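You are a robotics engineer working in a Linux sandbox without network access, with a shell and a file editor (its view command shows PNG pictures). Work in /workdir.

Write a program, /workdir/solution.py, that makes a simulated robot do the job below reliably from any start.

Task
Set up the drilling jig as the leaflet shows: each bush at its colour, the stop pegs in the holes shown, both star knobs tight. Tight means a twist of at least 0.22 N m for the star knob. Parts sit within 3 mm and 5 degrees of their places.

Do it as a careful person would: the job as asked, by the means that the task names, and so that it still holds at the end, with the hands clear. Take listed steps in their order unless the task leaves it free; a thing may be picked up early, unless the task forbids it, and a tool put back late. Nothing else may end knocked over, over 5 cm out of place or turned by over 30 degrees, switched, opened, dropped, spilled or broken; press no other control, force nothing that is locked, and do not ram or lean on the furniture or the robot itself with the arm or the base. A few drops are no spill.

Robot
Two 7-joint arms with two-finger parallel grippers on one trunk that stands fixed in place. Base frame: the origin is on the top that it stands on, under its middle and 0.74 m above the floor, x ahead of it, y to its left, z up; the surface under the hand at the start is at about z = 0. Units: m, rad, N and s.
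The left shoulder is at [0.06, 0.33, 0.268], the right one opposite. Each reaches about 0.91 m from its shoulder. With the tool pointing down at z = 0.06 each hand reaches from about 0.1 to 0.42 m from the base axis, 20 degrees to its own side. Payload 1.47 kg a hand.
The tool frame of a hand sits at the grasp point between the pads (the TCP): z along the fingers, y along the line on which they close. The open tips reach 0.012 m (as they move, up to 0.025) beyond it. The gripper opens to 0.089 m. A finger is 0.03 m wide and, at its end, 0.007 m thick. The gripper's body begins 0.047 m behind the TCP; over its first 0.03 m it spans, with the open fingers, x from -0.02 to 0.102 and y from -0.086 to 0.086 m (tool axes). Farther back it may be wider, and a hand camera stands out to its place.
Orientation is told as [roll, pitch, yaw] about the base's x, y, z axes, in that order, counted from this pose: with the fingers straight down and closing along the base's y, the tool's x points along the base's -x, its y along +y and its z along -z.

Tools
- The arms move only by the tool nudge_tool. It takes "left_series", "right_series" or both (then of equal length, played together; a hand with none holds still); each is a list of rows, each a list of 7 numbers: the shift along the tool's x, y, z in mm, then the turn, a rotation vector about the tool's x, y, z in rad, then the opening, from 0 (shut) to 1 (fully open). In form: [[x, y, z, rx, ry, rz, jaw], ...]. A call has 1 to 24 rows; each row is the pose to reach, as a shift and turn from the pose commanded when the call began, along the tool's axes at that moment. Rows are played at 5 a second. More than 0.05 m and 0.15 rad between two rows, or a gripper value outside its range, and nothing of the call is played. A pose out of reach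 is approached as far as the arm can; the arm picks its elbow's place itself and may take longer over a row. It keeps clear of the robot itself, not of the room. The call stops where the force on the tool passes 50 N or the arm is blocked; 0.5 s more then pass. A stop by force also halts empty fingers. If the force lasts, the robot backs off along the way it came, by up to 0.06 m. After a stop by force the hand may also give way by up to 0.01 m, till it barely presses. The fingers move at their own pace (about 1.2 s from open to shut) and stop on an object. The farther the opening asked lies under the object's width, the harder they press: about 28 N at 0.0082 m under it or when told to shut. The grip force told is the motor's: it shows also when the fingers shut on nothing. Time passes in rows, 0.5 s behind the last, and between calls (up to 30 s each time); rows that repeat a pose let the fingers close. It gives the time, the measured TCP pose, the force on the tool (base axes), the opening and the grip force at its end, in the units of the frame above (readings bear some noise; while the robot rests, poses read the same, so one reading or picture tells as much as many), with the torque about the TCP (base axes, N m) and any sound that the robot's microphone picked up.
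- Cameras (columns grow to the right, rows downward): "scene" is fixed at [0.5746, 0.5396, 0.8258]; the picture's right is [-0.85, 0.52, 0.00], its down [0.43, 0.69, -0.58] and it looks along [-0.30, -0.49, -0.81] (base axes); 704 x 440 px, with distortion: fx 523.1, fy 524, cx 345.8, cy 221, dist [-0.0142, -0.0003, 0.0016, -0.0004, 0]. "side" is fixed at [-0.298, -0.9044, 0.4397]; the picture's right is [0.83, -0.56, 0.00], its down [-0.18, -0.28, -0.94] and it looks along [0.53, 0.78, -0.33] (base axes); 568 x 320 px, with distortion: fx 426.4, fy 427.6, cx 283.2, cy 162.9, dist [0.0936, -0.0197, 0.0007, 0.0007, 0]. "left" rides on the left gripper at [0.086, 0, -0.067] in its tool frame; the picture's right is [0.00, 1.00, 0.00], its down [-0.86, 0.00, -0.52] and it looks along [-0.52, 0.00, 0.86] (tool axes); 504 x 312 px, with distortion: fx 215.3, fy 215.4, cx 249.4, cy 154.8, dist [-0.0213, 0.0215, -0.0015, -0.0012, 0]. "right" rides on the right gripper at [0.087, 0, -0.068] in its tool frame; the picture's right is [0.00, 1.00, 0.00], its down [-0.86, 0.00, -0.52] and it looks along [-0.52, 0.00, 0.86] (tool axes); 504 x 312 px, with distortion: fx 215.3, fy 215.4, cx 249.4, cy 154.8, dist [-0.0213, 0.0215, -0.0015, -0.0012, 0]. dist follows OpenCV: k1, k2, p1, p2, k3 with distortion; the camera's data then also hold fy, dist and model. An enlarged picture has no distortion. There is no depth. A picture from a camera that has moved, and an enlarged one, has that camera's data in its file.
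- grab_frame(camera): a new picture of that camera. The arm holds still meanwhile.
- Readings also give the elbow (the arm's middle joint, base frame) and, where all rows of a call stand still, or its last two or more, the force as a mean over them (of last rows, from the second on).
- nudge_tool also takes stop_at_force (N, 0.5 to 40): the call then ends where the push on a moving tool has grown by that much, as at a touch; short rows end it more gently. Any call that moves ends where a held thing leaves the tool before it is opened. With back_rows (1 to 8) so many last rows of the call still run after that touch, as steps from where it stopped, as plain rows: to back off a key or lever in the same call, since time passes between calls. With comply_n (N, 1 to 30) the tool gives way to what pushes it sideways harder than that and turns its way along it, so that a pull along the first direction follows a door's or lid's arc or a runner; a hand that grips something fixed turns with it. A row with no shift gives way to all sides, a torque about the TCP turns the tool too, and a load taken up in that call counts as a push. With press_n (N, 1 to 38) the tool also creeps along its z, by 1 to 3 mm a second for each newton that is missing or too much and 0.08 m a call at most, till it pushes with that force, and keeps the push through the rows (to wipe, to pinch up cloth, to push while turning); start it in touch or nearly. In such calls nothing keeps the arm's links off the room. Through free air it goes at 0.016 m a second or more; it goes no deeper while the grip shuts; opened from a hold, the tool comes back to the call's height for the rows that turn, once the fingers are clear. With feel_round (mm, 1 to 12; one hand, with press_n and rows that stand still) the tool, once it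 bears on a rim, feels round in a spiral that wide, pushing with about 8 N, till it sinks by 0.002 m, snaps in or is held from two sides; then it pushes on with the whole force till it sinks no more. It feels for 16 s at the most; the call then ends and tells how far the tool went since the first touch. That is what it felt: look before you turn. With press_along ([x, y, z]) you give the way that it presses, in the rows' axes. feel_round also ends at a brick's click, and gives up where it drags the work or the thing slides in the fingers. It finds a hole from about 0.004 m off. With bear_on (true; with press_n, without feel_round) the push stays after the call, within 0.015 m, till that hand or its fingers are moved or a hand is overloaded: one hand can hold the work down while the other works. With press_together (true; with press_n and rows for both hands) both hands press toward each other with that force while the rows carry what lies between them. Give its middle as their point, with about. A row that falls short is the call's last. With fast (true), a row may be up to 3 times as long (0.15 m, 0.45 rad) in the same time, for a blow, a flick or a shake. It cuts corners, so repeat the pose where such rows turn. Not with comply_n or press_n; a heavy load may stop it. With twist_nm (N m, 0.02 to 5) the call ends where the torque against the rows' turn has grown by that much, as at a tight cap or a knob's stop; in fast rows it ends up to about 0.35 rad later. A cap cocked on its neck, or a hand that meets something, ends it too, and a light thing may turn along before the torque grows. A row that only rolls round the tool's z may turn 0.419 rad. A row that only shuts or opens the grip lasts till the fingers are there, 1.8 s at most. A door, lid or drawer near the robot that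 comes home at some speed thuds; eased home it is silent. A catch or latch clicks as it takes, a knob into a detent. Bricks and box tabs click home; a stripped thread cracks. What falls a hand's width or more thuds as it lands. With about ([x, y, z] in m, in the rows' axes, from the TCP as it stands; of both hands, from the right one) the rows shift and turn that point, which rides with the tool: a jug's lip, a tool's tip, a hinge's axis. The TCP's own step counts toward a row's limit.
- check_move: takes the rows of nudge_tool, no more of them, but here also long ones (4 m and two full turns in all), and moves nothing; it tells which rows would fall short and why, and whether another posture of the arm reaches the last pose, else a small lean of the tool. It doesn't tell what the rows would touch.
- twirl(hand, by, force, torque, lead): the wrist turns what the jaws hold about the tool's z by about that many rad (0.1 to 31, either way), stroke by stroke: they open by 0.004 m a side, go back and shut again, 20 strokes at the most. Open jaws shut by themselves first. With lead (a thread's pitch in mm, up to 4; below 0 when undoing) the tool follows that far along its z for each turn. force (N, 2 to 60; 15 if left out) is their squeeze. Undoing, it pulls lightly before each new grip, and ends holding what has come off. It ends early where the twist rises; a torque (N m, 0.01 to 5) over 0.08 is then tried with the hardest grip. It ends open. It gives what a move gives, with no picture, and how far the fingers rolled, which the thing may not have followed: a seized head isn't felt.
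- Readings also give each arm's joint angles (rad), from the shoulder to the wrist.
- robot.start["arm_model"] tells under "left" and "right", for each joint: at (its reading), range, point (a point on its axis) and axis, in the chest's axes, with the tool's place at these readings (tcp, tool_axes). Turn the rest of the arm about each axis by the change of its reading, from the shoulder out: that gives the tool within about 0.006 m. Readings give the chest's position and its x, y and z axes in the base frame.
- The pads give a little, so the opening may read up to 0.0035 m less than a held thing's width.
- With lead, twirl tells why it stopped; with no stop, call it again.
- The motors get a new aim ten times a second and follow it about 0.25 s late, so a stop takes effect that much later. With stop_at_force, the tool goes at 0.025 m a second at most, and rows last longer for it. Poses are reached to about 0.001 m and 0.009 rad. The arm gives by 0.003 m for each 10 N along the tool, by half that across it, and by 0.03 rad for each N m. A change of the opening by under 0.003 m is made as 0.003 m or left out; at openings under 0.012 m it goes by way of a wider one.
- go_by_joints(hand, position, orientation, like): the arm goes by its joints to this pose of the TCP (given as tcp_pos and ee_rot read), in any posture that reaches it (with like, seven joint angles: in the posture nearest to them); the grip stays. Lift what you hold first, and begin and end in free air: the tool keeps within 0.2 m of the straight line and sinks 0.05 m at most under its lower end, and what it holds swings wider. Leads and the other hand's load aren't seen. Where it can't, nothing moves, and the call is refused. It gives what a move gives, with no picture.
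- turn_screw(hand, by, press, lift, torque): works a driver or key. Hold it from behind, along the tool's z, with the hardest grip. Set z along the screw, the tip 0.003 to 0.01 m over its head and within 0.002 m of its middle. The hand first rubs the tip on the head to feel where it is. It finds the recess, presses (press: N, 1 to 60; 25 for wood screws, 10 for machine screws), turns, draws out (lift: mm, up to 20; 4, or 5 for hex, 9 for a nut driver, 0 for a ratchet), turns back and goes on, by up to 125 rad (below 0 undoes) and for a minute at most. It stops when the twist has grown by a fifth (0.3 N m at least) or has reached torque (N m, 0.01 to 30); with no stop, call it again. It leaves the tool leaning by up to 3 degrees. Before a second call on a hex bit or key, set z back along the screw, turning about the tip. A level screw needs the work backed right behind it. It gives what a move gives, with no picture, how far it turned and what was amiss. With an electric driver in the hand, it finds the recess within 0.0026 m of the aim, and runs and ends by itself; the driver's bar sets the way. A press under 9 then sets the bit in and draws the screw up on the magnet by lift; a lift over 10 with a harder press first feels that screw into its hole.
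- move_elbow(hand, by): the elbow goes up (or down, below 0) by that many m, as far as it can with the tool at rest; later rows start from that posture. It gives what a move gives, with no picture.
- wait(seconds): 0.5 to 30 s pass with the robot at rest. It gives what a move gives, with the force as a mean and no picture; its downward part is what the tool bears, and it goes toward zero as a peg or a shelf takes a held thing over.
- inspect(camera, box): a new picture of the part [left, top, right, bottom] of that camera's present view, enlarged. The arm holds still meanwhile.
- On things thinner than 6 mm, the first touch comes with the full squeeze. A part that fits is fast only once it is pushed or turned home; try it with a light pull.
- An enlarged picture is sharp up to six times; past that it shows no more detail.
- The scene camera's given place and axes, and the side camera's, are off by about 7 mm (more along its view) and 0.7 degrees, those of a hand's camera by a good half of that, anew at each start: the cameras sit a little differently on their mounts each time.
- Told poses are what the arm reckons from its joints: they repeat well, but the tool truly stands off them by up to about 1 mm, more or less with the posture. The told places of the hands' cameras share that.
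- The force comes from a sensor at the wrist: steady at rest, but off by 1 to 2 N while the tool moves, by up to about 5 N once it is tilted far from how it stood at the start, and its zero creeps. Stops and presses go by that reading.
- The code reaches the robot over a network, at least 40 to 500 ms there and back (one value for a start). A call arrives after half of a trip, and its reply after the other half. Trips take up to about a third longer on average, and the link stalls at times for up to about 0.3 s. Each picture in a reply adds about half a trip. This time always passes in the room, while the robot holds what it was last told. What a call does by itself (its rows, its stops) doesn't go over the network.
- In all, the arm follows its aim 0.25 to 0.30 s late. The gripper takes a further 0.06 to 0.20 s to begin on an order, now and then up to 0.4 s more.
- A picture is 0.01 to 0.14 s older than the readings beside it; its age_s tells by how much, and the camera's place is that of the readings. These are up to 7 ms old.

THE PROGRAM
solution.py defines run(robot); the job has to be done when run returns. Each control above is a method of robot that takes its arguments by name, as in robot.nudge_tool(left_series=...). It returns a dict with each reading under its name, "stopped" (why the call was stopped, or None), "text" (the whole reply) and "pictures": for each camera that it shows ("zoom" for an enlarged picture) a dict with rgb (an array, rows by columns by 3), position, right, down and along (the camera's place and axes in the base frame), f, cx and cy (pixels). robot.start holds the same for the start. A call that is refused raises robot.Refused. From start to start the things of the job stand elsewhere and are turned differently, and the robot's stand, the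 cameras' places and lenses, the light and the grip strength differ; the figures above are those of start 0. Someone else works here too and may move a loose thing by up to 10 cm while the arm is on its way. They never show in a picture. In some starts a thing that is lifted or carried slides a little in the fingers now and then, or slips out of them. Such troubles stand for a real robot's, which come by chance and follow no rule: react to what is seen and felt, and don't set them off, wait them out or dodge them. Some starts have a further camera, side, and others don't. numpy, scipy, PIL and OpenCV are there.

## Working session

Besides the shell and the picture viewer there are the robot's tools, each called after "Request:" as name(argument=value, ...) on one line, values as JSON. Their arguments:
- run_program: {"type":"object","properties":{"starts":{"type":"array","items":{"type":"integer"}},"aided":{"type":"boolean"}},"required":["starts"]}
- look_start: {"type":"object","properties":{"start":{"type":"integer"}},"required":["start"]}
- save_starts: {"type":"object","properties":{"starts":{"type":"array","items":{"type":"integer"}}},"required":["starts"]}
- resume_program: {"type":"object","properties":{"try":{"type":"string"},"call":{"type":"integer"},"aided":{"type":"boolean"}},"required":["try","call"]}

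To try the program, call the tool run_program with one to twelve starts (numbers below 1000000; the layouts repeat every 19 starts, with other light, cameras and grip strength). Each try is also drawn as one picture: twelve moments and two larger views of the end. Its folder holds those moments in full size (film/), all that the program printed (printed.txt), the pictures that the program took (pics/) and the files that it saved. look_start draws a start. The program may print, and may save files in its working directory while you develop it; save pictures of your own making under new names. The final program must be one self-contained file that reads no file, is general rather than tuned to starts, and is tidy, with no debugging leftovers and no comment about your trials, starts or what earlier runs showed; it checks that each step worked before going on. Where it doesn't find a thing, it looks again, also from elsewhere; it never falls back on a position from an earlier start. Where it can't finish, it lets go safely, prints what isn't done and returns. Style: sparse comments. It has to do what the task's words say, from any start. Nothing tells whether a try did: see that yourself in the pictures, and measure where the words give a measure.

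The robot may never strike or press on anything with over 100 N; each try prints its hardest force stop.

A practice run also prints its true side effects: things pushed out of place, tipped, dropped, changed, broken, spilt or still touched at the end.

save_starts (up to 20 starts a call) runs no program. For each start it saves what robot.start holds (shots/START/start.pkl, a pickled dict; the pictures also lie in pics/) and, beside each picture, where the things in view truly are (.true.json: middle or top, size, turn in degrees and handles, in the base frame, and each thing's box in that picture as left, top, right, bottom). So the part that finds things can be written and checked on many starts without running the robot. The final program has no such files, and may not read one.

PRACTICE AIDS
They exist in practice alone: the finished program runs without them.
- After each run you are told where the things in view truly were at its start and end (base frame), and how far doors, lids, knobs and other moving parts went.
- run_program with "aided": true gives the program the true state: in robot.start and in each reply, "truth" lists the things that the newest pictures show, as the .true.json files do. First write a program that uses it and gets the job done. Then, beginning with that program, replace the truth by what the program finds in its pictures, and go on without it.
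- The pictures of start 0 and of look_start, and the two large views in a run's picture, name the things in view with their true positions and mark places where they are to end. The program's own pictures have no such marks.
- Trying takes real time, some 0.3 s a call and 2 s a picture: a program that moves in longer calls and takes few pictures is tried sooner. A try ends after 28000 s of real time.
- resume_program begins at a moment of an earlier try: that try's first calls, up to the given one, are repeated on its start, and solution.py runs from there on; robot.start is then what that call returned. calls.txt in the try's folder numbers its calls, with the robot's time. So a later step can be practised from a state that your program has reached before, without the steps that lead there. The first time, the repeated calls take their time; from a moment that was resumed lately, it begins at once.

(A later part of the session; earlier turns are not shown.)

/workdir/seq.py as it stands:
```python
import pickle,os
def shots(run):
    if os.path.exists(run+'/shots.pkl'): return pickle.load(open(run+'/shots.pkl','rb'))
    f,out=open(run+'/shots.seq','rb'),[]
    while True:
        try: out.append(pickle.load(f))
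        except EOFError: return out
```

```bash
cd /workdir && cat src/54_fitter.py src/60_job.py; cat exp/trace.py exp/drop.py
```

```text
# ---------------------------------------------------------------- putting parts in their seats

PITCH, TIGHT, STROKE = 1.25, 0.4, 2.4
PUSH_FITS = ('peg', *BORES)
SEATED = 2.2 * MM


class Fitter(Hands):
    """Brings a held part to its seat, which is told in the frame of the part that it goes on."""

    def bring(self, arm, base, seat):
        """Takes the part over its seat. Returns the seat as seen from there; None if this grasp won't do."""
        room, thing = self.room, arm.held
        for _ in range(3):
            for _, T, _ in itertools.islice(self.planner.seats(arm, thing, inv(arm.grasp), arm.width, base.T @ seat), 5):
                T = shifted(T, -Z * EARLY.get(thing.kind, 0) * MM)
                at = T @ inv(arm.grasp)
                if room.travel(arm, shifted(at, Z * (ENTRIES[thing.kind] * MM + 0.045))) and arm.reaches([at]):
                    break
            else:
                return None
            if not self.has_slid(arm):
                return self.sighted(arm, base, arm.look(cube(T[:3, 3], 0.045))) @ inv(base.T) @ T
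        return None

    def sighted(self, arm, base, view):
        """The base's pose as this arm's camera has it."""
        T = arm.plate if base is self.room.plate else base.T
        screens = self.room.low([base]) + (arm.held.solids(view.tool @ arm.grasp) if arm.held else [])
        seen, score = fit([view], base.shape, T, (1, 1, 0.3, 0, 0, 0.3), 1.5 * MM, screens)
        log('base', round(score, 2), (seen - T)[:3, 3] * 1e3, round(np.degrees(yaw_of(seen) - yaw_of(T)), 2))
        return seen if score > 0.45 else T

    def push(self, arm, floor, most, zero, step=MM):
        """Goes down, giving way sideways, till the tool is down to floor or pushes with most. Returns its height."""
        for _ in range(50):
            force, height = arm.force - zero, arm.T[2, 3]
            if force[2] > most or height < floor or (arm.held and arm.is_empty):
                break
            if np.abs(force).max() < 1 and height > floor + 3 * MM:
                if not arm.follow([shifted(arm.aim, Z * (floor + MM - arm.aim[2, 3]))], step=2 * MM, stop_at_force=3):
                    continue
                arm.nudge([arm.aim] * 2)
                force = arm.force - zero
            side = 0.25 * MM * force[:2] * (np.linalg.norm(force[:2]) > 0.6)
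            if arm.nudge([shifted(arm.aim, [*side, -step])] * 2)['stopped']:
                break
        return arm.T[2, 3]

    def relax(self, arm):
        arm.nudge([pose(arm.T[:3, 3], arm.aim[:3, :3])] * 2)

    def unload(self, arm, zero):
        """Eases off by the force, for when the robot has moved the commanded pose by itself."""
        for _ in range(5):
            if np.linalg.norm(arm.force - zero) > 2:
                arm.nudge([shifted(arm.aim, 0.45 * MM * (arm.force - zero))] * 2)
        arm.aim = pose(arm.T[:3, 3], arm.aim[:3, :3])

    def insert(self, arm, goal):
        """Lowers the part into its seat and lets go."""
        thing = arm.held
        kind, at, entry = thing.kind, goal @ inv(arm.grasp), ENTRIES[thing.kind] * MM
        level, tight = at[2, 3], kind in PUSH_FITS
        arm.follow([shifted(at, Z * (entry + 0.04))])
        if arm.follow([shifted(at, Z * (entry + 0.003))], step=0.01, stop_at_force=4):
            raise Trouble(f'the {thing.name} met something over its seat')
        arm.nudge([arm.aim] * 2)
        zero = arm.force
        if kind == 'knob':
            self.start_thread(arm, shifted(at, Z * entry), zero)
            return self.screw_down(arm, goal)
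        floor = level + (entry - 6 * MM if tight else -MM)
        allowed = entry - 1.5 * MM if tight else max(EARLY.get(kind, 0) + 1, 2) * MM
        above = self.push(arm, floor, 6, zero) - level
        log('>> probe', kind, (arm.T - at)[:3, 3] * 1e3, 'depth', round((entry - above) * 1e3, 1), 'tool x', at[:2, 0])
        for on_rim in (above > allowed, True):
            if on_rim and not arm.is_empty:
                arm.nudge([arm.aim] * 4, press_n=8, feel_round=3 if tight else 4, press_along=(arm.aim[:3, :3].T @ -Z).tolist())
                above = arm.T[2, 3] - level
                self.unload(arm, zero)
            if above < entry - 1.2 * MM and (tight or above > allowed):
                above = self.push(arm, floor, 22 if tight else 14, zero) - level
            self.relax(arm)
            log('>> in', kind, (arm.T - at)[:3, 3] * 1e3, round(above * 1e3, 1), 'x err', round((arm.T - at)[:2, 3] @ unit(at[:2, 0]) * 1e3, 2), 'y err', round((arm.T - at)[:2, 3] @ unit(at[:2, 1]) * 1e3, 2))
            if above <= allowed and not arm.is_empty:
                return self.let_go(arm, goal)
        raise Trouble(f'the {thing.name} did not find its way in')

    def start_thread(self, arm, at, zero):
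        """Sets the knob on the stud's end, turns it a little and tries with a light pull whether the thread has taken."""
        for x, y in ((0, 0), (1.3, 0), (-1.3, 0), (0, 1.3), (0, -1.3)):
            if arm.follow([at @ pose(np.array([x, y, -3]) * MM)], stop_at_force=6) or arm.is_empty:
                break
            self.push(arm, at[2, 3] - 3 * MM, 4, zero)
            log('>> probe knob', (arm.T - at)[:3, 3] * 1e3, 'x err', round((arm.T - at)[:2, 3] @ unit(at[:2, 0]) * 1e3, 2), 'y err', round((arm.T - at)[:2, 3] @ unit(at[:2, 1]) * 1e3, 2))
            arm.follow([arm.aim @ arm.grasp @ flat_pose(0, 0, 0, -a) @ inv(arm.grasp) for a in np.linspace(0.1, 0.8, 8)],
                       twist_nm=TIGHT)
            self.relax(arm)
            if arm.follow([backed(arm.aim, 0.006)], step=MM, stop_at_force=4) and not arm.is_empty:
                return self.relax(arm)
        raise Trouble('the knob did not take the thread')

    def screw_down(self, arm, goal):
        """Turns the knob down its stud until two tries in a row meet the full twist, and lets go."""
        knob, stops = arm.held, 0
        try:
            for _ in range(8):
                arm.set_gap(0.05)
                back = np.clip(arm.chain.spin * arm.q[6] + STROKE / 2, -3, 3)
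                arm.follow([pose([*goal[:2, 3], arm.aim[2, 3]], tool_down(yaw_of(arm.aim) + np.pi + back))])
                reply = arm.call('twirl', hand=arm.side, by=5 * STROKE, force=20, torque=TIGHT, lead=PITCH)
                arm.aim = arm.T
                log('>> twirl', reply['stopped'], reply.get('fingers rolled'), (arm.T @ arm.grasp - goal)[:3, 3] * 1e3)
                stops = (stops if reply['fingers rolled'] < 0.5 else 0) + 1 if 'torque asked' in reply['text'] else 0
                if stops == 2:
                    knob.tight = True
                    return
                if (arm.T @ arm.grasp)[2, 3] < goal[2, 3] - 4 * MM:
                    break
            raise Trouble('the knob did not become tight')
        finally:
            arm.width = 0.04
            self.let_go(arm, pose(goal[:3, 3], turn(Z * yaw_of(arm.T @ arm.grasp))))

    def tighten(self, knob, goal):
        """Takes hold of a knob that sits on its stud, and screws it down."""
        grip = GRIPS['knob'][0]
        ways = [(cost, arm, T, gap) for arm in self.room.arms for cost, T, gap in self.planner.picks(arm, knob, grip)]
        for _, arm, T, gap in sorted(ways, key=lambda way: way[0])[:6]:
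            if self.room.travel(arm, backed(T @ grip.T, 0.06)) and arm.reaches([T @ grip.T]):
                arm.set_gap(gap)
                knob.T = T
                self.close_on(arm, knob, T @ grip.T, grip.width, gap)
                return self.screw_down(arm, goal)
        raise Trouble('the knob cannot be reached on its stud')

    def press_home(self, thing, goal):
        """Pushes on a part's top with the fingertips. Returns the arm, and how high over its seat the part ends."""
        gap, ways = 0.011 * (thing.kind in ('riser', 'washer')), []
        for lean, arm in itertools.product((0.0, -0.15, 0.15), self.room.arms):
            R = tool_down(0, lean)
            tool = pose(Z * thing.shape.hull[:, 2].max() - R @ [np.sign(lean) * -0.016, 0, tip_reach(gap)], R)
            stands = self.planner.stands(arm, variants(thing.kind, shifted(goal, Z * 2 * MM)), tool, (gap,), thing)
            ways += [(cost + 8 * abs(lean) + sum(between(arm.T, T @ tool)), arm, shifted(T, -Z * 2 * MM) @ tool)
                     for cost, T, _ in itertools.islice(stands, 12 if not lean else 2)]
        for _, arm, at in sorted(ways, key=lambda way: way[0])[:5]:
            high = max(thing.T[2, 3] - goal[2, 3], 0)
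            if self.room.travel(arm, shifted(at, Z * (high + 0.04))) and arm.reaches([at]):
                arm.set_gap(gap)
                zero = arm.force
                arm.follow([shifted(at, Z * (high + 0.003))], step=0.006, stop_at_force=3)
                above = self.push(arm, at[2, 3] - 0.003, 36 if thing.kind in PUSH_FITS else 15, zero, 2 * MM) - at[2, 3]
                log('>> pressed', thing.kind, round(above * 1e3, 1), (arm.T - at)[:3, 3] * 1e3)
                self.relax(arm)
                arm.follow([shifted(arm.aim, Z * hover_for(thing))], step=0.02)
                arm.set_gap(0.05)
                return arm, above
        raise Trouble(f'the {thing.name} cannot be pressed home')

    def cocked(self, view, thing, seat):
        """Fits of a bush or peg that sticks askew in the mouth of its hole."""
        mouth = Z * SHANKS[thing.kind] * MM
        starts = [seat @ pose(mouth, turn(0.15 * np.array([np.cos(a), np.sin(a), 0]))) @ pose(-Z * depth)
                  for a in np.arange(6) * np.pi / 3 for depth in (0.003, 0.007)]
        fits = [fit([view], thing.shape, T, (1.5, 1.5, 3, 6, 6, 0), 3 * MM, self.room.low([thing])) for T in starts]
        return [(T, 0.9 * score) for T, score in fits if np.hypot(*apply(inv(T) @ seat, mouth)[:2]) < 2.5 * MM]

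    def find_in_seat(self, arm, thing, base, goal):
        """Looks whether the part is upright in or over its seat, and brings its pose up to date. Returns its height or None."""
        kind, entry = thing.kind, ENTRIES[thing.kind] * MM
        middle = apply(goal, thing.shape.middle)
        for aside in (None, 0.0, 2.0)[arm is None:]:
            arm = arm if aside is None else self.eyes.come_close(middle, thing.shape.radius, aside)
            if arm is None:
                continue
            view = arm.look(cube(middle + Z * entry / 4, thing.shape.radius + 0.012 + entry / 4))
            seat = self.sighted(arm, base, view) @ inv(base.T) @ goal
            play = 0.5 if thing.shape.radius > 0.05 else 0.15
            slack = (play, play, 3, 2, 2, {'knob': 10, 'riser': 8}.get(kind, 0 if kind in ROUND else 1))
            yaws = {'knob': (0, 0.35, 0.7), 'riser': (0, 0.3, -0.3)}.get(kind, (0,))
            fits = [fit([view], thing.shape, seat @ flat_pose(0, 0, z, yaw), slack, 3 * MM, self.room.low([thing]))
                    for z in np.arange(0, entry + MM, max(0.004, entry / 8)) for yaw in yaws]
            if kind in PUSH_FITS and max(score for _, score in fits) < 0.55:
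                fits += self.cocked(view, thing, seat)
            T, score = max(fits, key=lambda f: f[1] - 3 * abs(f[0][2, 3] - seat[2, 3]))
            log('>> seen', kind, round(score, 2), round(painted(view, thing.shape, T)[0], 2), (T - seat)[:3, 3] * 1e3, round(np.degrees(tilt_of(T)), 1), round(np.degrees(yaw_of(inv(seat) @ T)), 1))
            if score > (0.25 if kind == 'washer' else 0.4) and tilt_of(T) < np.radians(16 if kind in PUSH_FITS else 7):
                thing.T = flat_pose(*T[:2, 3], goal[2, 3] + T[2, 3] - seat[2, 3], yaw_of(T))
                return T[2, 3] - seat[2, 3]
        return None

    def settle(self, arm, thing, base, goal):
        """Sees that a part is in its seat, and presses or screws it home where that is needed."""
        pressed = False
        for _ in range(4):
            height = self.find_in_seat(arm, thing, base, goal)
            if height is None or (thing.kind == 'riser' and abs(wrap(yaw_of(inv(goal) @ thing.T), np.pi / 2)) > 0.06):
                return False
            if thing.kind == 'knob':
                if thing.tight:
                    return height < SEATED
                self.tighten(thing, goal)
                arm = None
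            elif pressed or (abs(height) < SEATED and thing.kind not in PUSH_FITS):
                thing.T[2, 3] = goal[2, 3]
                return True
            else:
                arm, above = self.press_home(thing, goal)
                pressed = abs(above) < SEATED
        return False
# ---------------------------------------------------------------- the job

ATTEMPTS = 14


class Job:
    def __init__(self, robot):
        self.room = Room(robot)
        self.eyes = Eyes(self.room)
        self.hands = Fitter(self.room, self.eyes)
        self.lost_at = self.at_hand = None
        self.left_to_do = ['everything']

    def look_round(self):
        """Finds the jig and the parts and reads the leaflet. Returns the steps: (kind, kind of its base, seat in mm)."""
        room, eyes = self.room, self.eyes
        for arm in room.arms:
            arm.follow([shifted(arm.T, Z * max(0.0, 0.37 - arm.T[2, 3]))])
        for arm in room.arms:
            room.park(arm)
        eyes.find_plate()
        eyes.find_leaflet()
        for arm in room.arms[::-1]:
            eyes.learn_camera(arm)
        eyes.find_leaflet()
        pegs = eyes.read_leaflet()
        eyes.take_stock()
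        log('STOCK', pegs, eyes.missing()); compare(room, room.arms[0].robot.start)
        if not room.all_of('bar'):
            raise Trouble('the guide bar was not found')
        steps = [('fence', 'plate', (32, 0, 5))] + [('riser', 'plate', (*stud, PLATE_TOP)) for stud in STUDS]
        steps += [('bar', 'plate', (10, 0, 48))] + [('washer', 'plate', (*stud, BAR_TOP)) for stud in STUDS]
        steps += [('knob', 'plate', (*stud, BAR_TOP + 2.5)) for stud in STUDS]
        steps += [(colour, 'bar', (*hole, 0.5)) for colour, hole in zip(room.all_of('bar')[0].marks, BUSH_HOLES)]
        return steps + [('peg', 'plate', (*hole, 4)) for hole in pegs]

    def loose(self, kind, goal, failures):
        """A part of this kind that is not in the jig yet."""
        room = self.room
        for afresh in (False, True):
            if afresh:
                room.things = [t for t in room.things if t.fitted or t is room.plate]
            if kind in self.eyes.missing():
                self.eyes.take_stock(self.lost_at)
            things = [t for t in room.all_of(kind) if not t.fitted]
            if things:
                return sorted(things, key=lambda t: np.linalg.norm(t.middle - goal[:3, 3]))[failures // 5 % len(things)]
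        raise Missing(f'a {NAMES[kind]} was not found')

    def holder(self):
        return next((arm for arm in self.room.arms if arm.held), None)

    def advance(self, kind, base, seat, failures):
        """Takes a step as far as it goes in one go. True once the part sits in its place."""
        hands, goal, arm = self.hands, base.T @ seat, self.holder()
        regrip = arm is not None and failures % 3 == 0
        if arm is None:
            thing = self.at_hand
            if thing and np.linalg.norm((thing.T - goal)[:2, 3]) < 0.015 and hands.settle(None, thing, base, goal):
                return True
            if thing and thing.doubtful:
                self.room.things.remove(thing)
                self.lost_at, self.at_hand = thing.middle, None
            self.at_hand = self.loose(kind, goal, failures)
            arm = hands.pick(self.at_hand, goal, 0.25 * max(failures - 1, 0))
            if arm is None:
                return False
        regrip |= arm.grip in SHIFTS[kind]
        if lean_of(arm.grasp) > 1.1 and not regrip:
            arm = hands.hand_over(arm)
        seen = None if regrip else hands.bring(arm, base, seat)
        if seen is None:
            hands.set_down(arm, goal)
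            return False
        hands.insert(arm, seen)
        if not hands.settle(arm, self.at_hand, base, goal):
            self.at_hand.tight = False
            raise Trouble(f'the {NAMES[kind]} does not sit in its place')
        return True

    def recover(self):
        """Draws the hands back. A part that will not come along is let go."""
        for arm in self.room.arms:
            arm.call('wait', seconds=0.7)
            if arm.T[2, 3] < 0.16:
                self.hands.relax(arm)
                up = shifted(arm.aim, Z * 0.075)
                if arm.follow([up], step=0.01, stop_at_force=25) and not (arm.held and arm.is_empty):
                    self.hands.relax(arm)
                    self.drop_hold(arm)
                    arm.set_gap(arm.gap + 0.008)
                    arm.follow([up], step=0.01, stop_at_force=10)
            if arm.held and arm.is_empty:
                self.drop_hold(arm)
        if self.at_hand and not self.holder():
            self.at_hand.doubtful = True

    def drop_hold(self, arm):
        if arm.held:
            arm.held.T, arm.held = arm.T @ arm.grasp, None

    def do(self, kind, base_kind, place):
        base, seat, failures = self.room.all_of(base_kind)[0], pose(np.array(place) * MM), 0
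        self.at_hand = None
        for attempt in range(ATTEMPTS):
            log('STEP', kind, place, attempt)
            try:
                if self.advance(kind, base, seat, failures):
                    self.at_hand.fitted = True
                    return
            except Missing:
                raise
            except Trouble as trouble:
                print(f'Trying again: {trouble}.'); log('TROUBLE', trouble)
                failures += 1
                self.recover()
        raise Trouble(f'the {NAMES[kind]} could not be put in its place')

    def work(self):
        steps = self.look_round()
        for done, step in enumerate(steps):
            self.left_to_do = [NAMES[kind] for kind, _, _ in steps[done:]]
            self.do(*step)
        self.left_to_do = []

    def clear_hands(self):
        arm = self.holder()
        if arm:
            try:
                self.hands.set_down(arm)
            except Trouble:
                if arm.held:
                    self.hands.lower_and_let_go(arm)
        for arm in self.room.arms:
            self.room.park(arm)


def run(robot):
    job = Job(robot)
    for part in (job.work, job.clear_hands):
        try:
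            part()
        except Trouble as trouble:
            print(f'Stopped: {trouble}.'); log('STOPPED', trouble)
    print('Not done: ' + ', '.join(job.left_to_do) if job.left_to_do else 'The jig is set up.')
import pickle, time, re
np.set_printoptions(precision=3, suppress=True, linewidth=220)
LOG = open('log.txt', 'a'); SHOTS = []; T0 = time.time(); NCALL = [0]
def log(*a):
    print(re.sub(r'np.float64\(([^)]*)\)', r'\1', ' '.join(map(str, a))), file=LOG, flush=True)
_call = Arm.call
def call(self, name, **kw):
    t = time.time()
    try:
        r = _call(self, name, **kw)
    except Trouble as e:
        log('   !! refused', name, e); raise
    NCALL[0] += 1
    opts = {k: v for k, v in kw.items() if not k.endswith('series') and k not in ('position', 'orientation', 'like', 'hand', 'camera', 'press_along')}
    head = f'   #{NCALL[0]} {self.side[0]} {name} {time.time() - t:.1f}s'
    if name == 'check_move':
        if 'fall short' in r['text']: log(head, r['text'][17:200])
    elif name not in ('inspect', 'grab_frame'):
        known = ('time_s', 'left_', 'right_', 'chest', 'left joints', 'right joints')
        extra = ' | '.join(l for l in r['text'].split('\n') if not l.startswith(known + ('head pan', 'stops so far'))).replace('; the commanded pose is now the measured one', ' [=meas]').replace("; the commanded pose now lies on the row's line, as far along as the tool got", ' [line]').replace('the force on the tool changed by as much as was asked', 'touch').replace('it sank and bears again, or is held from two sides', 'sank')
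        log(head, f"t={r.get('time_s')}", len(kw.get(self.side + '_series', [])), opts or '', 'p', self.T[:3, 3] * 1e3, 'F', self.force, 'gap %.1f' % (self.gap * 1e3), *(('q', self.q.round(2)) if name == 'go_by_joints' or 'twist_nm' in kw or 'reach' in extra else ()), extra)
    return r
Arm.call = call
_look = Arm.look
def look(self, *a, **k):
    v = _look(self, *a, **k)
    import sys
    f = sys._getframe(1)
    SHOTS.append(dict(tag=f'{f.f_back.f_code.co_name}.{f.f_code.co_name}', call=NCALL[0], hand=self.side, data=dict(rgb=v.rgb, position=v.told[:3, 3], right=v.told[:3, 0], down=v.told[:3, 1], along=v.told[:3, 2], f=v.f[0], fy=v.f[1], cx=v.centre[0], cy=v.centre[1], dist=v.dist),
                      T={self.side: v.tool}, gap={self.side: self.gap}, mount=self.mount.copy(), truth=self.state.get('truth'), hue=self.hue))
    pickle.dump(SHOTS[-1], open('shots.seq', 'ab')); del SHOTS[-1]['data']
    log(f'   #{NCALL[0]} {self.side[0]} picture {len(SHOTS) - 1} {SHOTS[-1]["tag"]} zoom {v.f[0] / 215.3:.1f}')
    return v
Arm.look = look
def save_shots():
    pickle.dump(ERR, open('err.pkl', 'wb')); log('real time', time.time() - T0, 'cpu', time.process_time())

_aimed = Arm.aimed_at
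def aimed_at(self, T, reply):
    if not reply['stopped']: ERR.append((NCALL[0], self.side, (T[:3, 3] - self.aim[:3, 3]) * 1e3, (self.T[:3, 3] - T[:3, 3]) * 1e3, np.degrees(turn_of(self.T[:3, :3] @ T[:3, :3].T))))
    _aimed(self, T, reply)
ERR = []; Arm.aimed_at = aimed_at
def importable():
    import sys, types
    M = types.ModuleType(Arm.__module__); M.__dict__.update(globals()); sys.modules[Arm.__module__] = M
def checkpoint(obj, arms):
    importable()
    keep = [a.robot for a in arms]
    for a in arms: a.robot = None
    pickle.dump(obj, open(f'check_{NCALL[0]}.pkl', 'wb'))
    for a, r in zip(arms, keep): a.robot = r
    log('CHECKPOINT', NCALL[0])

TNAMES = {'pinned fence': ('fence', 18.5), 'riser block': ('riser', 15), 'guide bar': ('bar', 7), 'wide washer': ('washer', 1.25), 'star knob': ('knob', 12.5), 'brass stop peg': ('peg', 16), 'bush holder': ('holder', 11), **{c + ' drill bush': (c, 13.25) for c in BORES}}
def compare(room, start):
    seen = {(t['name'], tuple(t['centre'])): t for tr in [start.get('truth')] + [s['truth'] for s in SHOTS] for t in tr or []}
    for th in room.things:
        c = [(np.linalg.norm(d), d * 1e3, t['tilt']) for t in seen.values() if TNAMES.get(t['name'], (0,))[0] == th.kind for d in [apply(th.T, [0, 0, TNAMES[t['name']][1] * MM]) - t['centre']]]
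        if c:
            b = min(c, key=lambda x: x[0]); log('CMP', 'BAD' if b[0] > 0.003 or abs(b[2] - np.degrees(tilt_of(th.T))) > 5 else 'ok ', th.kind, round(th.score, 2), b[1], b[2], round(np.degrees(tilt_of(th.T))))
    log('CMP leaflet', [(t['centre'], t['yaw']) for t in seen.values() if t['name'] == 'leaflet'])

_run = run
def run(robot):
    try:
        _run(robot)
    finally:
        save_shots()
_bring = Fitter.bring; DROPPED = set(); RNG = []
def bring(self, arm, base, seat):
    room, thing = self.room, arm.held
    if not RNG: RNG.append(np.random.default_rng(int(room.arms[0].lens['rgb'].sum())))
    rng = RNG[0]; key = (thing.kind, tuple(seat[:3, 3]))
    if key not in DROPPED:
        DROPPED.add(key)
        if rng.random() < (0.3 if thing.kind in BORES else 0.5):
            way = ((base.T @ seat)[:3, 3] - arm.T[:3, 3]) * [1, 1, 0]
            for _ in range(5):
                T = shifted(arm.aim, way * rng.uniform(0, 1) - unit(way) * 0.05); T[2, 3] = rng.uniform(0.14, 0.18)
                if room.travel(arm, T) and room.line_is_clear(T, shifted(T, unit(way) * 0.1), room.hand_points(arm), room.solids()):
                    poses = [shifted(arm.aim, unit(way) * d) for d in (0.03, 0.07, 0.1)]
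                    rows = arm.rows(poses); k = arm.side + '_series'
                    for r in rows[k]: r[6] = min(1.0, (arm.width + 0.02) / FULL_GAP)
                    arm.aimed_at(poses[-1], arm.call('nudge_tool', **rows)); arm.opening = 0.0; arm.set_gap(0.0)
                    log('DROPPED', thing.kind, 'from', T[:3, 3] * 1e3, unit(way))
                    raise Trouble('dropped for practice')
    return _bring(self, arm, base, seat)
Fitter.bring = bring
def screw_down(self, arm, goal):
    arm.held.tight = True; arm.width = 0.04
    self.let_go(arm, pose(goal[:3, 3] + Z * 0.008, turn(Z * yaw_of(arm.T @ arm.grasp))))
Fitter.screw_down = screw_down
_settle = Fitter.settle
Fitter.settle = lambda self, arm, thing, base, goal: True if thing.kind == 'knob' and thing.tight else _settle(self, arm, thing, base, goal)
_do = Job.do; ATTEMPTS = 9
def do(self, kind, base_kind, place):
    try:
        _do(self, kind, base_kind, place); log('RESULT ok', kind)
    except Trouble as t:
        log('RESULT FAILED', kind, t)
        if kind in ('riser', 'bar'): raise
        self.clear_hands()
        if isinstance(t, Missing): COUNTS[kind] -= 1
        elif self.at_hand in self.room.things: self.at_hand.fitted = True
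Job.do = do
_note = Eyes.note
def note(self, thing):
    _note(self, thing)
    tr = [(np.round(np.array(t['centre']) * 1e3).tolist(), t['tilt']) for t in SHOTS[-1]['truth'] or [] if TNAMES.get(t['name'], (0,))[0] == thing.kind]
    log('      truth', tr)
Eyes.note = note
```

```bash
cd /workdir && awk '/#815 /{on=1} /#900 /{on=0} on' runs/022_start168/log.txt | grep -v tried | cut -c1-210 | head -150
```

```text
   #815 r nudge_tool 8.4s t=1254.2 2  p [355.6 278.2  93.8] F [-0.1 -0.3 10.1] gap 21.2 
   #816 r nudge_tool 9.1s t=1255.2 2  p [355.6 278.2  93.8] F [-0.6 -0.8 11.2] gap 21.2 
   #817 r nudge_tool 8.4s t=1256.2 2  p [355.6 278.1  93. ] F [-0.7 -0.9 11.5] gap 21.2 
   #818 r nudge_tool 6.8s t=1257.2 2  p [355.6 278.   92.2] F [-0.6 -0.9 11.5] gap 21.2 
   #819 r nudge_tool 8.0s t=1258.2 2  p [355.6 278.   92.1] F [0.  0.  0.3] gap 21.2 
>> in yellow [-0.273 -0.141  6.628] 6.7 x err 0.1 y err -0.29
   #820 r nudge_tool 4.8s t=1259.7 2  p [355.6 278.   92.1] F [-0.4 -0.1 -0.4] gap 28.4 
   #821 r nudge_tool 1.3s t=1261.5 4 {'stop_at_force': 6} p [348.9 284.2 119.7] F [-0.3 -0.1 -0.5] gap 28.4 
   #822 r nudge_tool 0.7s t=1262.4 1  p [342.2 289.5 148.5] F [-0.2  0.  -0.6] gap 28.4 q [ 1.24  1.22  0.02  0.36 -0.29  1.7  -1.15] right hand out of reach, approached as far as the arm can: row 1 (row 1: the
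   #823 r nudge_tool 1.0s t=1264.0 2  p [342.2 289.4 148.6] F [-0.1  0.2 -0.6] gap 52.4 
   #824 r picture 175 settle.find_in_seat zoom 2.2
base 0.83 [ 1.475 -0.029  0.077] -0.02
>> seen yellow 0.85 0.95 [-0.115 -0.333  6.668] 1.2 -0.0
   #825 r go_by_joints 2.6s t=1267.7 0  p [ 312.5 -168.4  354.2] F [ 0.2  0.2 -0.2] gap 52.4 q [ 0.56 -0.6   0.    2.22  0.    1.52 -0.62] 
   #826 r go_by_joints 1.7s t=1269.3 0  p [ 199.7 -330.4  560.1] F [-0.1  0.5 -0.6] gap 52.4 q [ 0.01 -0.7  -0.    1.57 -0.    2.27  0.  ] 
   #827 l go_by_joints 1.8s t=1271.8 0  p [363.8 267.4 145.7] F [-0.4 -0.5  0. ] gap 56.0 q [ 0.19 -0.44  0.02  2.71  0.01  0.87  0.2 ] 
   #829 l nudge_tool 1.3s t=1273.7 2  p [363.8 267.4 145.8] F [-0.2 -0.5  0. ] gap 0.0 
   #830 l nudge_tool 1.6s t=1275.7 7 {'stop_at_force': 3} p [363.7 267.9 108.7] F [-0.5 -0.7  0.2] gap 0.0 
   #831 l nudge_tool 6.0s t=1277.1 6 {'stop_at_force': 3} p [364.2 267.9 105.3] F [-0.2 -0.4  0.3] gap 0.0 stopped in row 4 (left hand): touch [line]
   #832 l nudge_tool 12.2s t=1278.1 2  p [364.2 267.9 105.3] F [-0.3 -0.5  0.3] gap 0.0 
   #833 l nudge_tool 12.0s t=1279.1 2  p [364.2 267.9 105.3] F [-2.5 -0.2  5.1] gap 0.0 
   #834 l nudge_tool 11.1s t=1280.1 2  p [364.2 267.6 105.2] F [-2.6 -0.1  8.6] gap 0.0 
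   #835 l nudge_tool 10.3s t=1281.1 2  p [364.2 267.6 105.1] F [-5.  -1.6 13.5] gap 0.0 
   #836 l nudge_tool 12.0s t=1282.1 2  p [363.9 267.1 104.7] F [-3.2  1.3 16. ] gap 0.0 
   #837 l nudge_tool 10.5s t=1283.1 2  p [364.  267.4 103.3] F [-3.6 -0.1 16.6] gap 0.0 
   #838 l nudge_tool 7.9s t=1284.1 2  p [363.9 267.6 101.4] F [-1.5 -0.2 15.8] gap 0.0 
   #839 l nudge_tool 7.2s t=1285.1 2  p [363.6 267.7  99.6] F [-1.1 -0.1 15.7] gap 0.0 
   #840 l nudge_tool 9.0s t=1286.1 2  p [363.7 267.7  99.3] F [-2.7  0.3 19.4] gap 0.0 
   #841 l nudge_tool 10.4s t=1287.1 2  p [363.7 267.7  99.3] F [-3.3 -1.7 23.8] gap 0.0 
   #842 l nudge_tool 10.7s t=1288.1 2  p [363.7 267.7  99.2] F [-3.4  1.9 28. ] gap 0.0 
   #843 l nudge_tool 10.7s t=1289.1 2  p [363.7 267.7  99.2] F [-3.7  0.  31.6] gap 0.0 
   #844 l nudge_tool 10.3s t=1290.1 2  p [363.7 267.7  99.2] F [-3.9  0.8 35.6] gap 0.0 
   #845 l nudge_tool 9.8s t=1291.1 2  p [363.7 267.7  99.2] F [-5.9  1.3 40.4] gap 0.0 
>> pressed yellow -0.2 [-0.406 -0.269 -0.159]
   #846 l nudge_tool 9.8s t=1292.1 2  p [363.  267.5  99.1] F [-0.4 -0.2  0.5] gap 0.0 
   #847 l nudge_tool 3.0s t=1293.5 4  p [363.  267.5 169.2] F [-0.4 -0.7  0.1] gap 0.0 
   #848 l nudge_tool 1.2s t=1295.3 2  p [363.  267.5 169.1] F [-0.3 -0.6  0.2] gap 50.0 
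   #849 l picture 176 settle.find_in_seat zoom 2.7
base 0.61 [-0.513  0.185  0.004] 0.14
>> seen yellow 0.6 0.95 [-0.199  0.816 -0.134] 2.7 0.0
RESULT ok yellow
STEP green (0, -18, 0.5) 0
plans green 32 0.57 l g0.00 lean0.00 gap36 r0.543 tw0.1 | 0.57 l g0.00 lean0.00 gap36 r0.543 tw-0.2 | 0.75 l g0.40 lean0.00 gap36 r0.543 tw-0.2
   #850 l go_by_joints 4.1s t=1301.8 0  p [411.2 -82.7 119.1] F [-0.3 -0.6  0.1] gap 50.0 q [ 0.84  0.36  0.02  1.9  -0.01  0.88  0.09] 
   #852 l nudge_tool 1.3s t=1303.8 2  p [411.  -83.9 119.1] F [-0.3 -0.6  0.1] gap 56.0 
   #853 l picture 177 pick.look_again zoom 2.5
again green 0.91 [-1.21   0.636  0.   ] 0.0
   #854 l nudge_tool 2.5s t=1307.4 8 {'stop_at_force': 5} p [409.3 -83.9  48.4] F [-0.3 -0.5  0. ] gap 36.0 
   #855 l nudge_tool 2.2s t=1309.0 2  p [409.3 -83.9  48.4] F [-0.2 -0.6  0.1] gap 21.2 
   #856 l picture 178 pick.note_hold zoom 4.6
hold green 0.65 0.71 [-0.06   0.856  0.016] [ 0.073  0.145 -0.004]
   #857 l nudge_tool 2.5s t=1310.6 3 {'stop_at_force': 35} p [409.1 -83.1  70.5] F [-0.2 -0.6 -0.7] gap 21.2 
   #858 l nudge_tool 1.7s t=1311.8 3  p [409.5 -83.4 110.8] F [-0.3 -0.5 -0.6] gap 21.2 
   #860 l nudge_tool 1.7s t=1313.3 3  p [408.9 -83.1 219.7] F [-0.4 -0.6 -0.6] gap 21.2 
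   #861 l go_by_joints 3.5s t=1315.5 0  p [363.7 232.8 219.8] F [-0.2 -0.6 -0.4] gap 21.2 q [ 0.3  -0.52 -0.01  2.55  0.02  1.1  -1.02] 
   #862 l nudge_tool 1.5s t=1316.5 2  p [364.  232.4 146.7] F [-0.1 -0.5 -0.4] gap 21.2 
   #864 l picture 179 bring.has_slid zoom 3.4
held green 0.68 [ 0.2   -0.005 -0.187] [0.056 1.365 0.001] across 0.01 along -0.27
   #865 l picture 180 bring.bring zoom 1.9
base 0.83 [-0.225 -0.311 -0.   ] 0.07
   #866 l nudge_tool 1.4s t=1317.5 1  p [364.4 232.4 142.1] F [-0.4 -0.5 -0.3] gap 21.2 
   #867 l nudge_tool 2.9s t=1319.6 4 {'stop_at_force': 4} p [363.8 232.2 105. ] F [-0.4 -0.5 -0.5] gap 21.2 
   #868 l nudge_tool 1.2s t=1320.6 2  p [364.  232.2 105.3] F [-0.4 -0.5 -0.4] gap 21.2 
   #869 l nudge_tool 4.4s t=1322.1 4 {'stop_at_force': 3} p [363.9 232.6  98. ] F [ 1.3 -0.9 -4. ] gap 21.2 stopped in row 4 (left hand): touch [line]
   #870 l nudge_tool 3.9s t=1323.1 2  p [363.9 232.6  98.4] F [ 0.4 -0.6 -3.8] gap 21.2 
   #871 l nudge_tool 3.8s t=1324.1 2  p [364.  232.6  98.5] F [ 0.1 -0.4 -3.6] gap 21.2 
   #872 l nudge_tool 4.5s t=1325.1 2  p [364.  232.5  97.7] F [ 0.1 -0.7 -2.5] gap 21.2 
   #873 l nudge_tool 9.5s t=1326.1 2  p [364.  232.5  97.7] F [-0.6 -0.4 -0.2] gap 21.2 
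   #874 l nudge_tool 10.0s t=1327.1 2  p [364.  232.5  97.7] F [-1.6 -0.1  2.7] gap 21.2 
   #875 l nudge_tool 9.2s t=1328.1 2  p [364.1 232.5  97.7] F [-2.7  0.2  5.2] gap 21.2 
   #876 l nudge_tool 12.5s t=1329.4 2  p [364.1 232.5  97.7] F [-3.   1.2  9.1] gap 21.2 
>> probe green [0.026 0.439 9.321] depth 4.2 tool x [ 0.261 -0.965]
   #877 l nudge_tool 11.6s t=1330.4 2  p [364.1 232.5  97.7] F [-2.9  1.3  9.1] gap 21.2 
   #878 l nudge_tool 10.5s t=1331.4 2  p [364.2 232.1  97.5] F [-1.9 -0.6  9.8] gap 21.2 
   #879 l nudge_tool 7.6s t=1332.4 2  p [364.3 232.2  97.3] F [-2.4 -0.4 11.6] gap 21.2 
   #880 l nudge_tool 8.3s t=1333.4 2  p [364.  232.4  96.6] F [-1.4  0.2 12.2] gap 21.2 
   #881 l nudge_tool 7.9s t=1334.4 2  p [364.  232.4  96.1] F [-1.9  0.3 13.5] gap 21.2 
   #882 l nudge_tool 10.2s t=1335.4 2  p [364.  232.4  96.1] F [-3.   0.7 16. ] gap 21.2 
   #883 l nudge_tool 8.8s t=1336.4 2  p [363.9 232.5  96.1] F [-2.3 -1.3 16.8] gap 21.2 
   #884 l nudge_tool 8.7s t=1337.4 2  p [363.8 232.1  95.9] F [-1.1  1.7 18.1] gap 21.2 
   #885 l nudge_tool 7.3s t=1338.4 2  p [364.  232.3  94.8] F [-1.4 -0.5 18.1] gap 21.2 
   #886 l nudge_tool 6.0s t=1339.4 2  p [364.3 232.2  94.8] F [-1.2 -0.4  3. ] gap 21.2 
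>> in green [0.226 0.139 6.421] 6.4 x err -0.08 y err -0.25
   #887 l nudge_tool 3.1s t=1340.6 2  p [364.  232.2  93.8] F [-0.1 -0.5  0. ] gap 29.6 
   #888 l nudge_tool 1.2s t=1342.4 3 {'stop_at_force': 6} p [363.5 232.3 124.2] F [-0.2 -0.6  0. ] gap 29.6 
   #889 l nudge_tool 0.6s t=1343.2 1  p [363.4 233.2 163.9] F [-0.1 -0.6  0. ] gap 29.6 
   #890 l nudge_tool 0.8s t=1344.6 2  p [363.7 233.1 164. ] F [-0.1 -0.5  0. ] gap 52.4 
   #891 l picture 181 settle.find_in_seat zoom 2.3
base 0.8 [-0.301 -0.046 -0.009] 0.09
>> seen green 0.72 0.96 [-0.146  0.339  6.074] 1.1 0.0
   #893 l nudge_tool 0.6s t=1346.1 1  p [364.6 231.7 145. ] F [-0.2 -0.6  0. ] gap 52.4 
   #895 l nudge_tool 1.1s t=1348.0 2  p [364.5 231.7 144.9] F [-0.1 -0.5  0. ] gap 0.0 
   #896 l nudge_tool 1.6s t=1350.1 7 {'stop_at_force': 3} p [364.1 231.6 107.8] F [-0.3 -0.5  0.2] gap 0.0 
   #897 l nudge_tool 4.9s t=1351.2 6 {'stop_at_force': 3} p [363.8 231.9 106.4] F [-0.5 -0.3  0.9] gap 0.0 stopped in row 3 (left hand): touch [line]
   #898 l nudge_tool 8.7s t=1352.2 2  p [363.9 231.9 106.4] F [-0.1 -0.5  0.5] gap 0.0 
   #899 l nudge_tool 7.4s t=1353.2 2  p [364.  231.8 106.3] F [-2.3  0.   5. ] gap 0.0 
```

```bash
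cd /workdir && cat sheet.py dv.py | head -70; python3 - <<'E'
import seq, numpy as np
S=list(seq.shots('runs/022_start168'))
for i in range(170,186):
    s=S[i]
    print(i,s['call'],s['tag'],s['hand'],[(t['name'][:6],np.round(np.array(t['centre'])*1e3).tolist(),t['yaw'],t['tilt']) for t in s['truth'] or [] if t['name'] in('riser block','wide washer','star knob') and t['centre'][1]>0.3])
E
python3 sheet.py runs/022_start168 "[172,173,174,175,176,179,180,181]" 4 400
```

```text
import sys,pickle,cv2,numpy as np
def sheet(ims,out,cols=3,size=(468,290),labels=None):
    o=[]
    for i,im in enumerate(ims):
        im=cv2.resize(np.ascontiguousarray(im),size,interpolation=cv2.INTER_AREA if im.shape[1]>size[0] else cv2.INTER_CUBIC)
        if labels: cv2.putText(im,str(labels[i]),(4,16),0,0.5,(255,255,0),1,cv2.LINE_AA)
        o.append(im)
    while len(o)%cols: o.append(o[0]*0)
    cv2.imwrite(out,np.vstack([np.hstack(o[i:i+cols]) for i in range(0,len(o),cols)])[...,::-1])
if __name__=='__main__':
    from seq import shots; S=shots(sys.argv[1])
    idx=eval(sys.argv[2]); cols=int(sys.argv[3]) if len(sys.argv)>3 else 3
    w=int(sys.argv[4]) if len(sys.argv)>4 else 468
    sheet([S[i]['data']['rgb'] for i in idx],'tmp/a.png',cols,(w,int(w*312/504)),[f"{i} {S[i]['tag']}" for i in idx]); print(len(S))
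from lib import *
import lib,sys
from seq import shots
from sheet import sheet
np.set_printoptions(precision=2,suppress=True,legacy='1.25',linewidth=200)
lib.log=lambda *a:None
_C={}
def view_of(run,i):
    if run not in _C: _C.clear(); _C[run]=shots('runs/'+run)
    s=_C[run][i]; v=View(s['data'],s['mount'],s['hue']); v.tool=s['T'][s['hand']]; v.screens=[x.moved(v.tool) for x in finger_solids(s['gap'][s['hand']])]; v.truth=s['truth']; v.hand=s['hand']; v.tag=s['tag']; return v
def overlay(v,shape,T,k=3,screens=(),pad=25):
    p,px,n,d=visible_edges(v,shape,T,screens)
    c=v.project(apply(T,shape.hull)); lo=np.maximum(c.min(0)-pad,0).astype(int); hi=np.minimum(c.max(0)+pad,[v.width,v.height]).astype(int)
    im=cv2.resize(np.ascontiguousarray(v.rgb[lo[1]:hi[1],lo[0]:hi[0]]),None,fx=k,fy=k,interpolation=cv2.INTER_CUBIC)
    im=np.clip(255*(im/255.)**0.6,0,255).astype(np.uint8)
    for q in px: cv2.circle(im,tuple(((q-lo+0.5)*k).astype(int).tolist()),1,(0,255,255),-1)
    return im
import re,types,pickle
TNAMES = {'pinned fence': ('fence', 18.5), 'riser block': ('riser', 15), 'guide bar': ('bar', 7), 'wide washer': ('washer', 1.25), 'star knob': ('knob', 12.5), 'brass stop peg': ('peg', 16), 'bush holder': ('holder', 11), **{c + ' drill bush': (c, 13.25) for c in BORES}}
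def nums(s): return [float(x) for x in re.findall(r'-?\d+\.?\d*(?:e-?\d+)?',s)]
def room_of(run,kinds=('holder','bar')):
    L=open(f'runs/{run}/log.txt').read().split('\n')
    room=Room(types.SimpleNamespace(start=pickle.load(open('shots/8/start.pkl','rb')))); E=Eyes(room)
    n=nums([l for l in L if l.startswith('calibrated')][-1]); room.plate=Thing('plate',flat_pose(n[7]*MM,n[8]*MM,0,np.radians(n[10]))); room.things.append(room.plate)
    for a in room.arms: a.plate=room.plate.T
    n=nums([l for l in L if l.startswith('leaflet')][-1]); room.leaflet=flat_pose(*n[:3],np.radians(n[3]+90))@pose((-.0965,0,0))
    for l in L:
        if l.startswith('STOCK'): break
        if l.startswith('FOUND') and (kinds is None or l.split()[1] in kinds):
            k=l.split()[1]; n=nums(l)
            if n[4]<5: E.note(Thing(k,flat_pose(n[1]*MM,n[2]*MM,n[3]*MM-SHAPES[k].middle[2],np.radians(n[5])),n[0]))
    return room,E
170 777 pick.look_again right [('riser ', [365.0, 351.0, 33.0], 90.0, 0), ('wide w', [366.0, 350.0, 63.0], -142.0, 0)]
171 785 pick.look_again right [('riser ', [365.0, 351.0, 33.0], 90.0, 0), ('wide w', [366.0, 350.0, 63.0], -142.0, 0)]
172 788 pick.note_hold right [('riser ', [365.0, 351.0, 33.0], 90.0, 0), ('wide w', [366.0, 350.0, 63.0], -142.0, 0)]
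173 795 bring.has_slid right [('riser ', [365.0, 351.0, 33.0], 90.0, 0), ('wide w', [366.0, 350.0, 63.0], -142.0, 0)]
174 796 bring.bring right [('riser ', [365.0, 351.0, 33.0], 90.0, 0), ('wide w', [366.0, 350.0, 63.0], -142.0, 0)]
175 824 settle.find_in_seat right [('riser ', [365.0, 350.0, 33.0], 93.0, 0), ('wide w', [365.0, 350.0, 63.0], -143.0, 0)]
176 849 settle.find_in_seat left [('riser ', [365.0, 350.0, 33.0], 93.0, 0), ('wide w', [365.0, 350.0, 63.0], -143.0, 0)]
177 853 pick.look_again left [('riser ', [365.0, 350.0, 33.0], 93.0, 0), ('wide w', [365.0, 350.0, 63.0], -143.0, 0)]
178 856 pick.note_hold left [('riser ', [365.0, 350.0, 33.0], 93.0, 0), ('wide w', [365.0, 350.0, 63.0], -143.0, 0)]
179 864 bring.has_slid left [('riser ', [365.0, 350.0, 33.0], 93.0, 0), ('wide w', [365.0, 350.0, 63.0], -143.0, 0)]
180 865 bring.bring left [('riser ', [365.0, 350.0, 33.0], 93.0, 0), ('wide w', [365.0, 350.0, 63.0], -143.0, 0)]
181 891 settle.find_in_seat left [('riser ', [365.0, 350.0, 33.0], 82.0, 0)]
182 915 settle.find_in_seat left [('riser ', [365.0, 350.0, 33.0], 82.0, 0)]
183 919 pick.look_again left [('riser ', [365.0, 350.0, 33.0], 82.0, 0)]
184 922 pick.note_hold left [('riser ', [365.0, 350.0, 33.0], 82.0, 0)]
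185 928 bring.has_slid left [('riser ', [365.0, 350.0, 33.0], 82.0, 0)]
225
```

View /workdir/tmp/a.png

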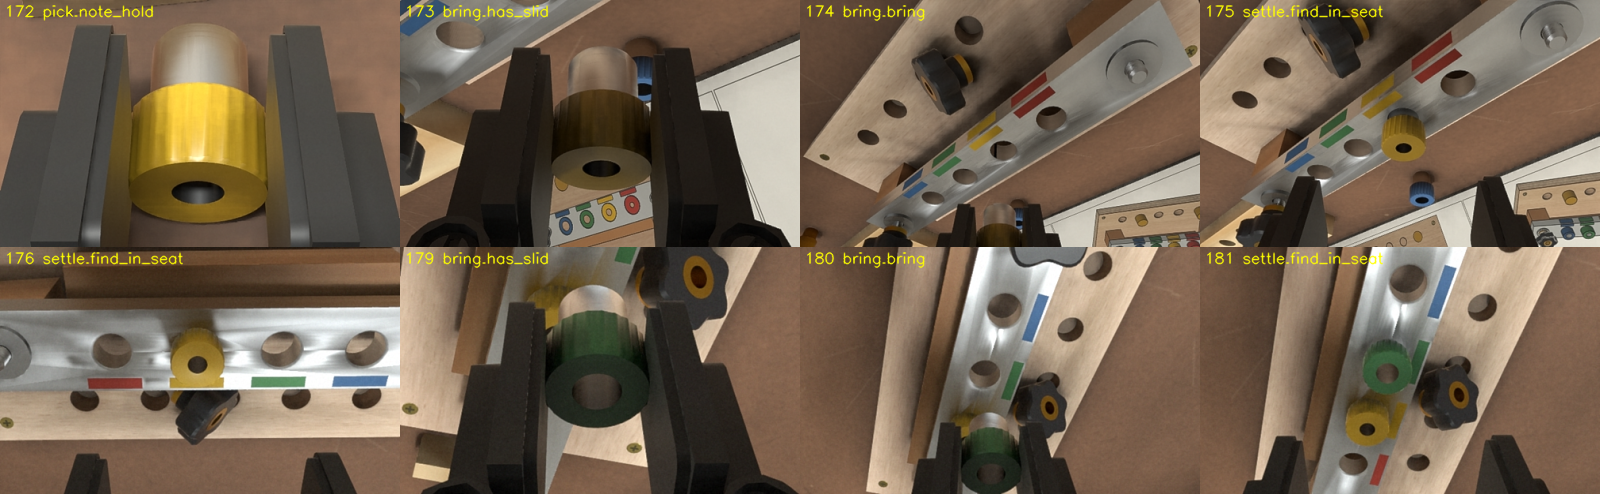

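```bash
cd /workdir && python3 - <<'E'
import seq, numpy as np
S=list(seq.shots('runs/022_start168'))
last=None
for i in range(176,225):
    s=S[i]
    r=[(t['name'][:6],np.round(np.array(t['centre'])*1e3).tolist(),t['yaw'],t['tilt']) for t in s['truth'] or [] if t['name'] in('riser block','wide washer','guide bar')]
    if r!=last: print(i,s['call'],s['tag'],s['hand'],r)
    last=r
E
ls runs/022_start168; tail -30 runs/022_start168/printed.txt | cut -c1-250
```

```text
176 849 settle.find_in_seat left [('guide ', [365.0, 250.0, 55.0], -90.0, 0), ('riser ', [365.0, 350.0, 33.0], 93.0, 0), ('wide w', [364.0, 150.0, 63.0], -93.0, 0), ('riser ', [365.0, 150.0, 33.0], -90.0, 180), ('wide w', [365.0, 350.0, 63.0], -143.0, 0)]
181 891 settle.find_in_seat left [('guide ', [364.0, 250.0, 55.0], -90.0, 0), ('riser ', [365.0, 350.0, 33.0], 82.0, 0), ('wide w', [364.0, 150.0, 63.0], -97.0, 0), ('riser ', [365.0, 150.0, 33.0], -90.0, 180), ('wide w', [144.0, 258.0, 11.0], 8.0, 90)]
187 954 settle.find_in_seat left [('guide ', [365.0, 250.0, 55.0], -90.0, 0), ('riser ', [365.0, 350.0, 33.0], 82.0, 0), ('wide w', [365.0, 150.0, 63.0], -97.0, 0), ('riser ', [365.0, 150.0, 33.0], -90.0, 180), ('wide w', [144.0, 258.0, 11.0], 8.0, 90)]
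calls.txt
err.pkl
film
film.png
log.txt
pics
printed.txt
shots.seq
solution.py
Trying again: dropped for practice.
Trying again: dropped for practice.
Trying again: dropped for practice.
Trying again: the washer could not be lifted.
Trying again: the fingers missed the washer.
Trying again: the washer did not find its way in.
Trying again: dropped for practice.
Trying again: the star knob could not be lifted.
Trying again: no grip on the star knob can be reached.
Trying again: no grip on the star knob can be reached.
Trying again: there is no place to set the star knob down.
Trying again: there is no place to set the star knob down.
Trying again: there is no place to set the star knob down.
Trying again: the left arm was stopped on its way: stopped (left hand): the held thing left the tool; the commanded pose is now the measured one.
Trying again: the red bush is no longer where it was.
Trying again: dropped for practice.
The jig is set up.
```

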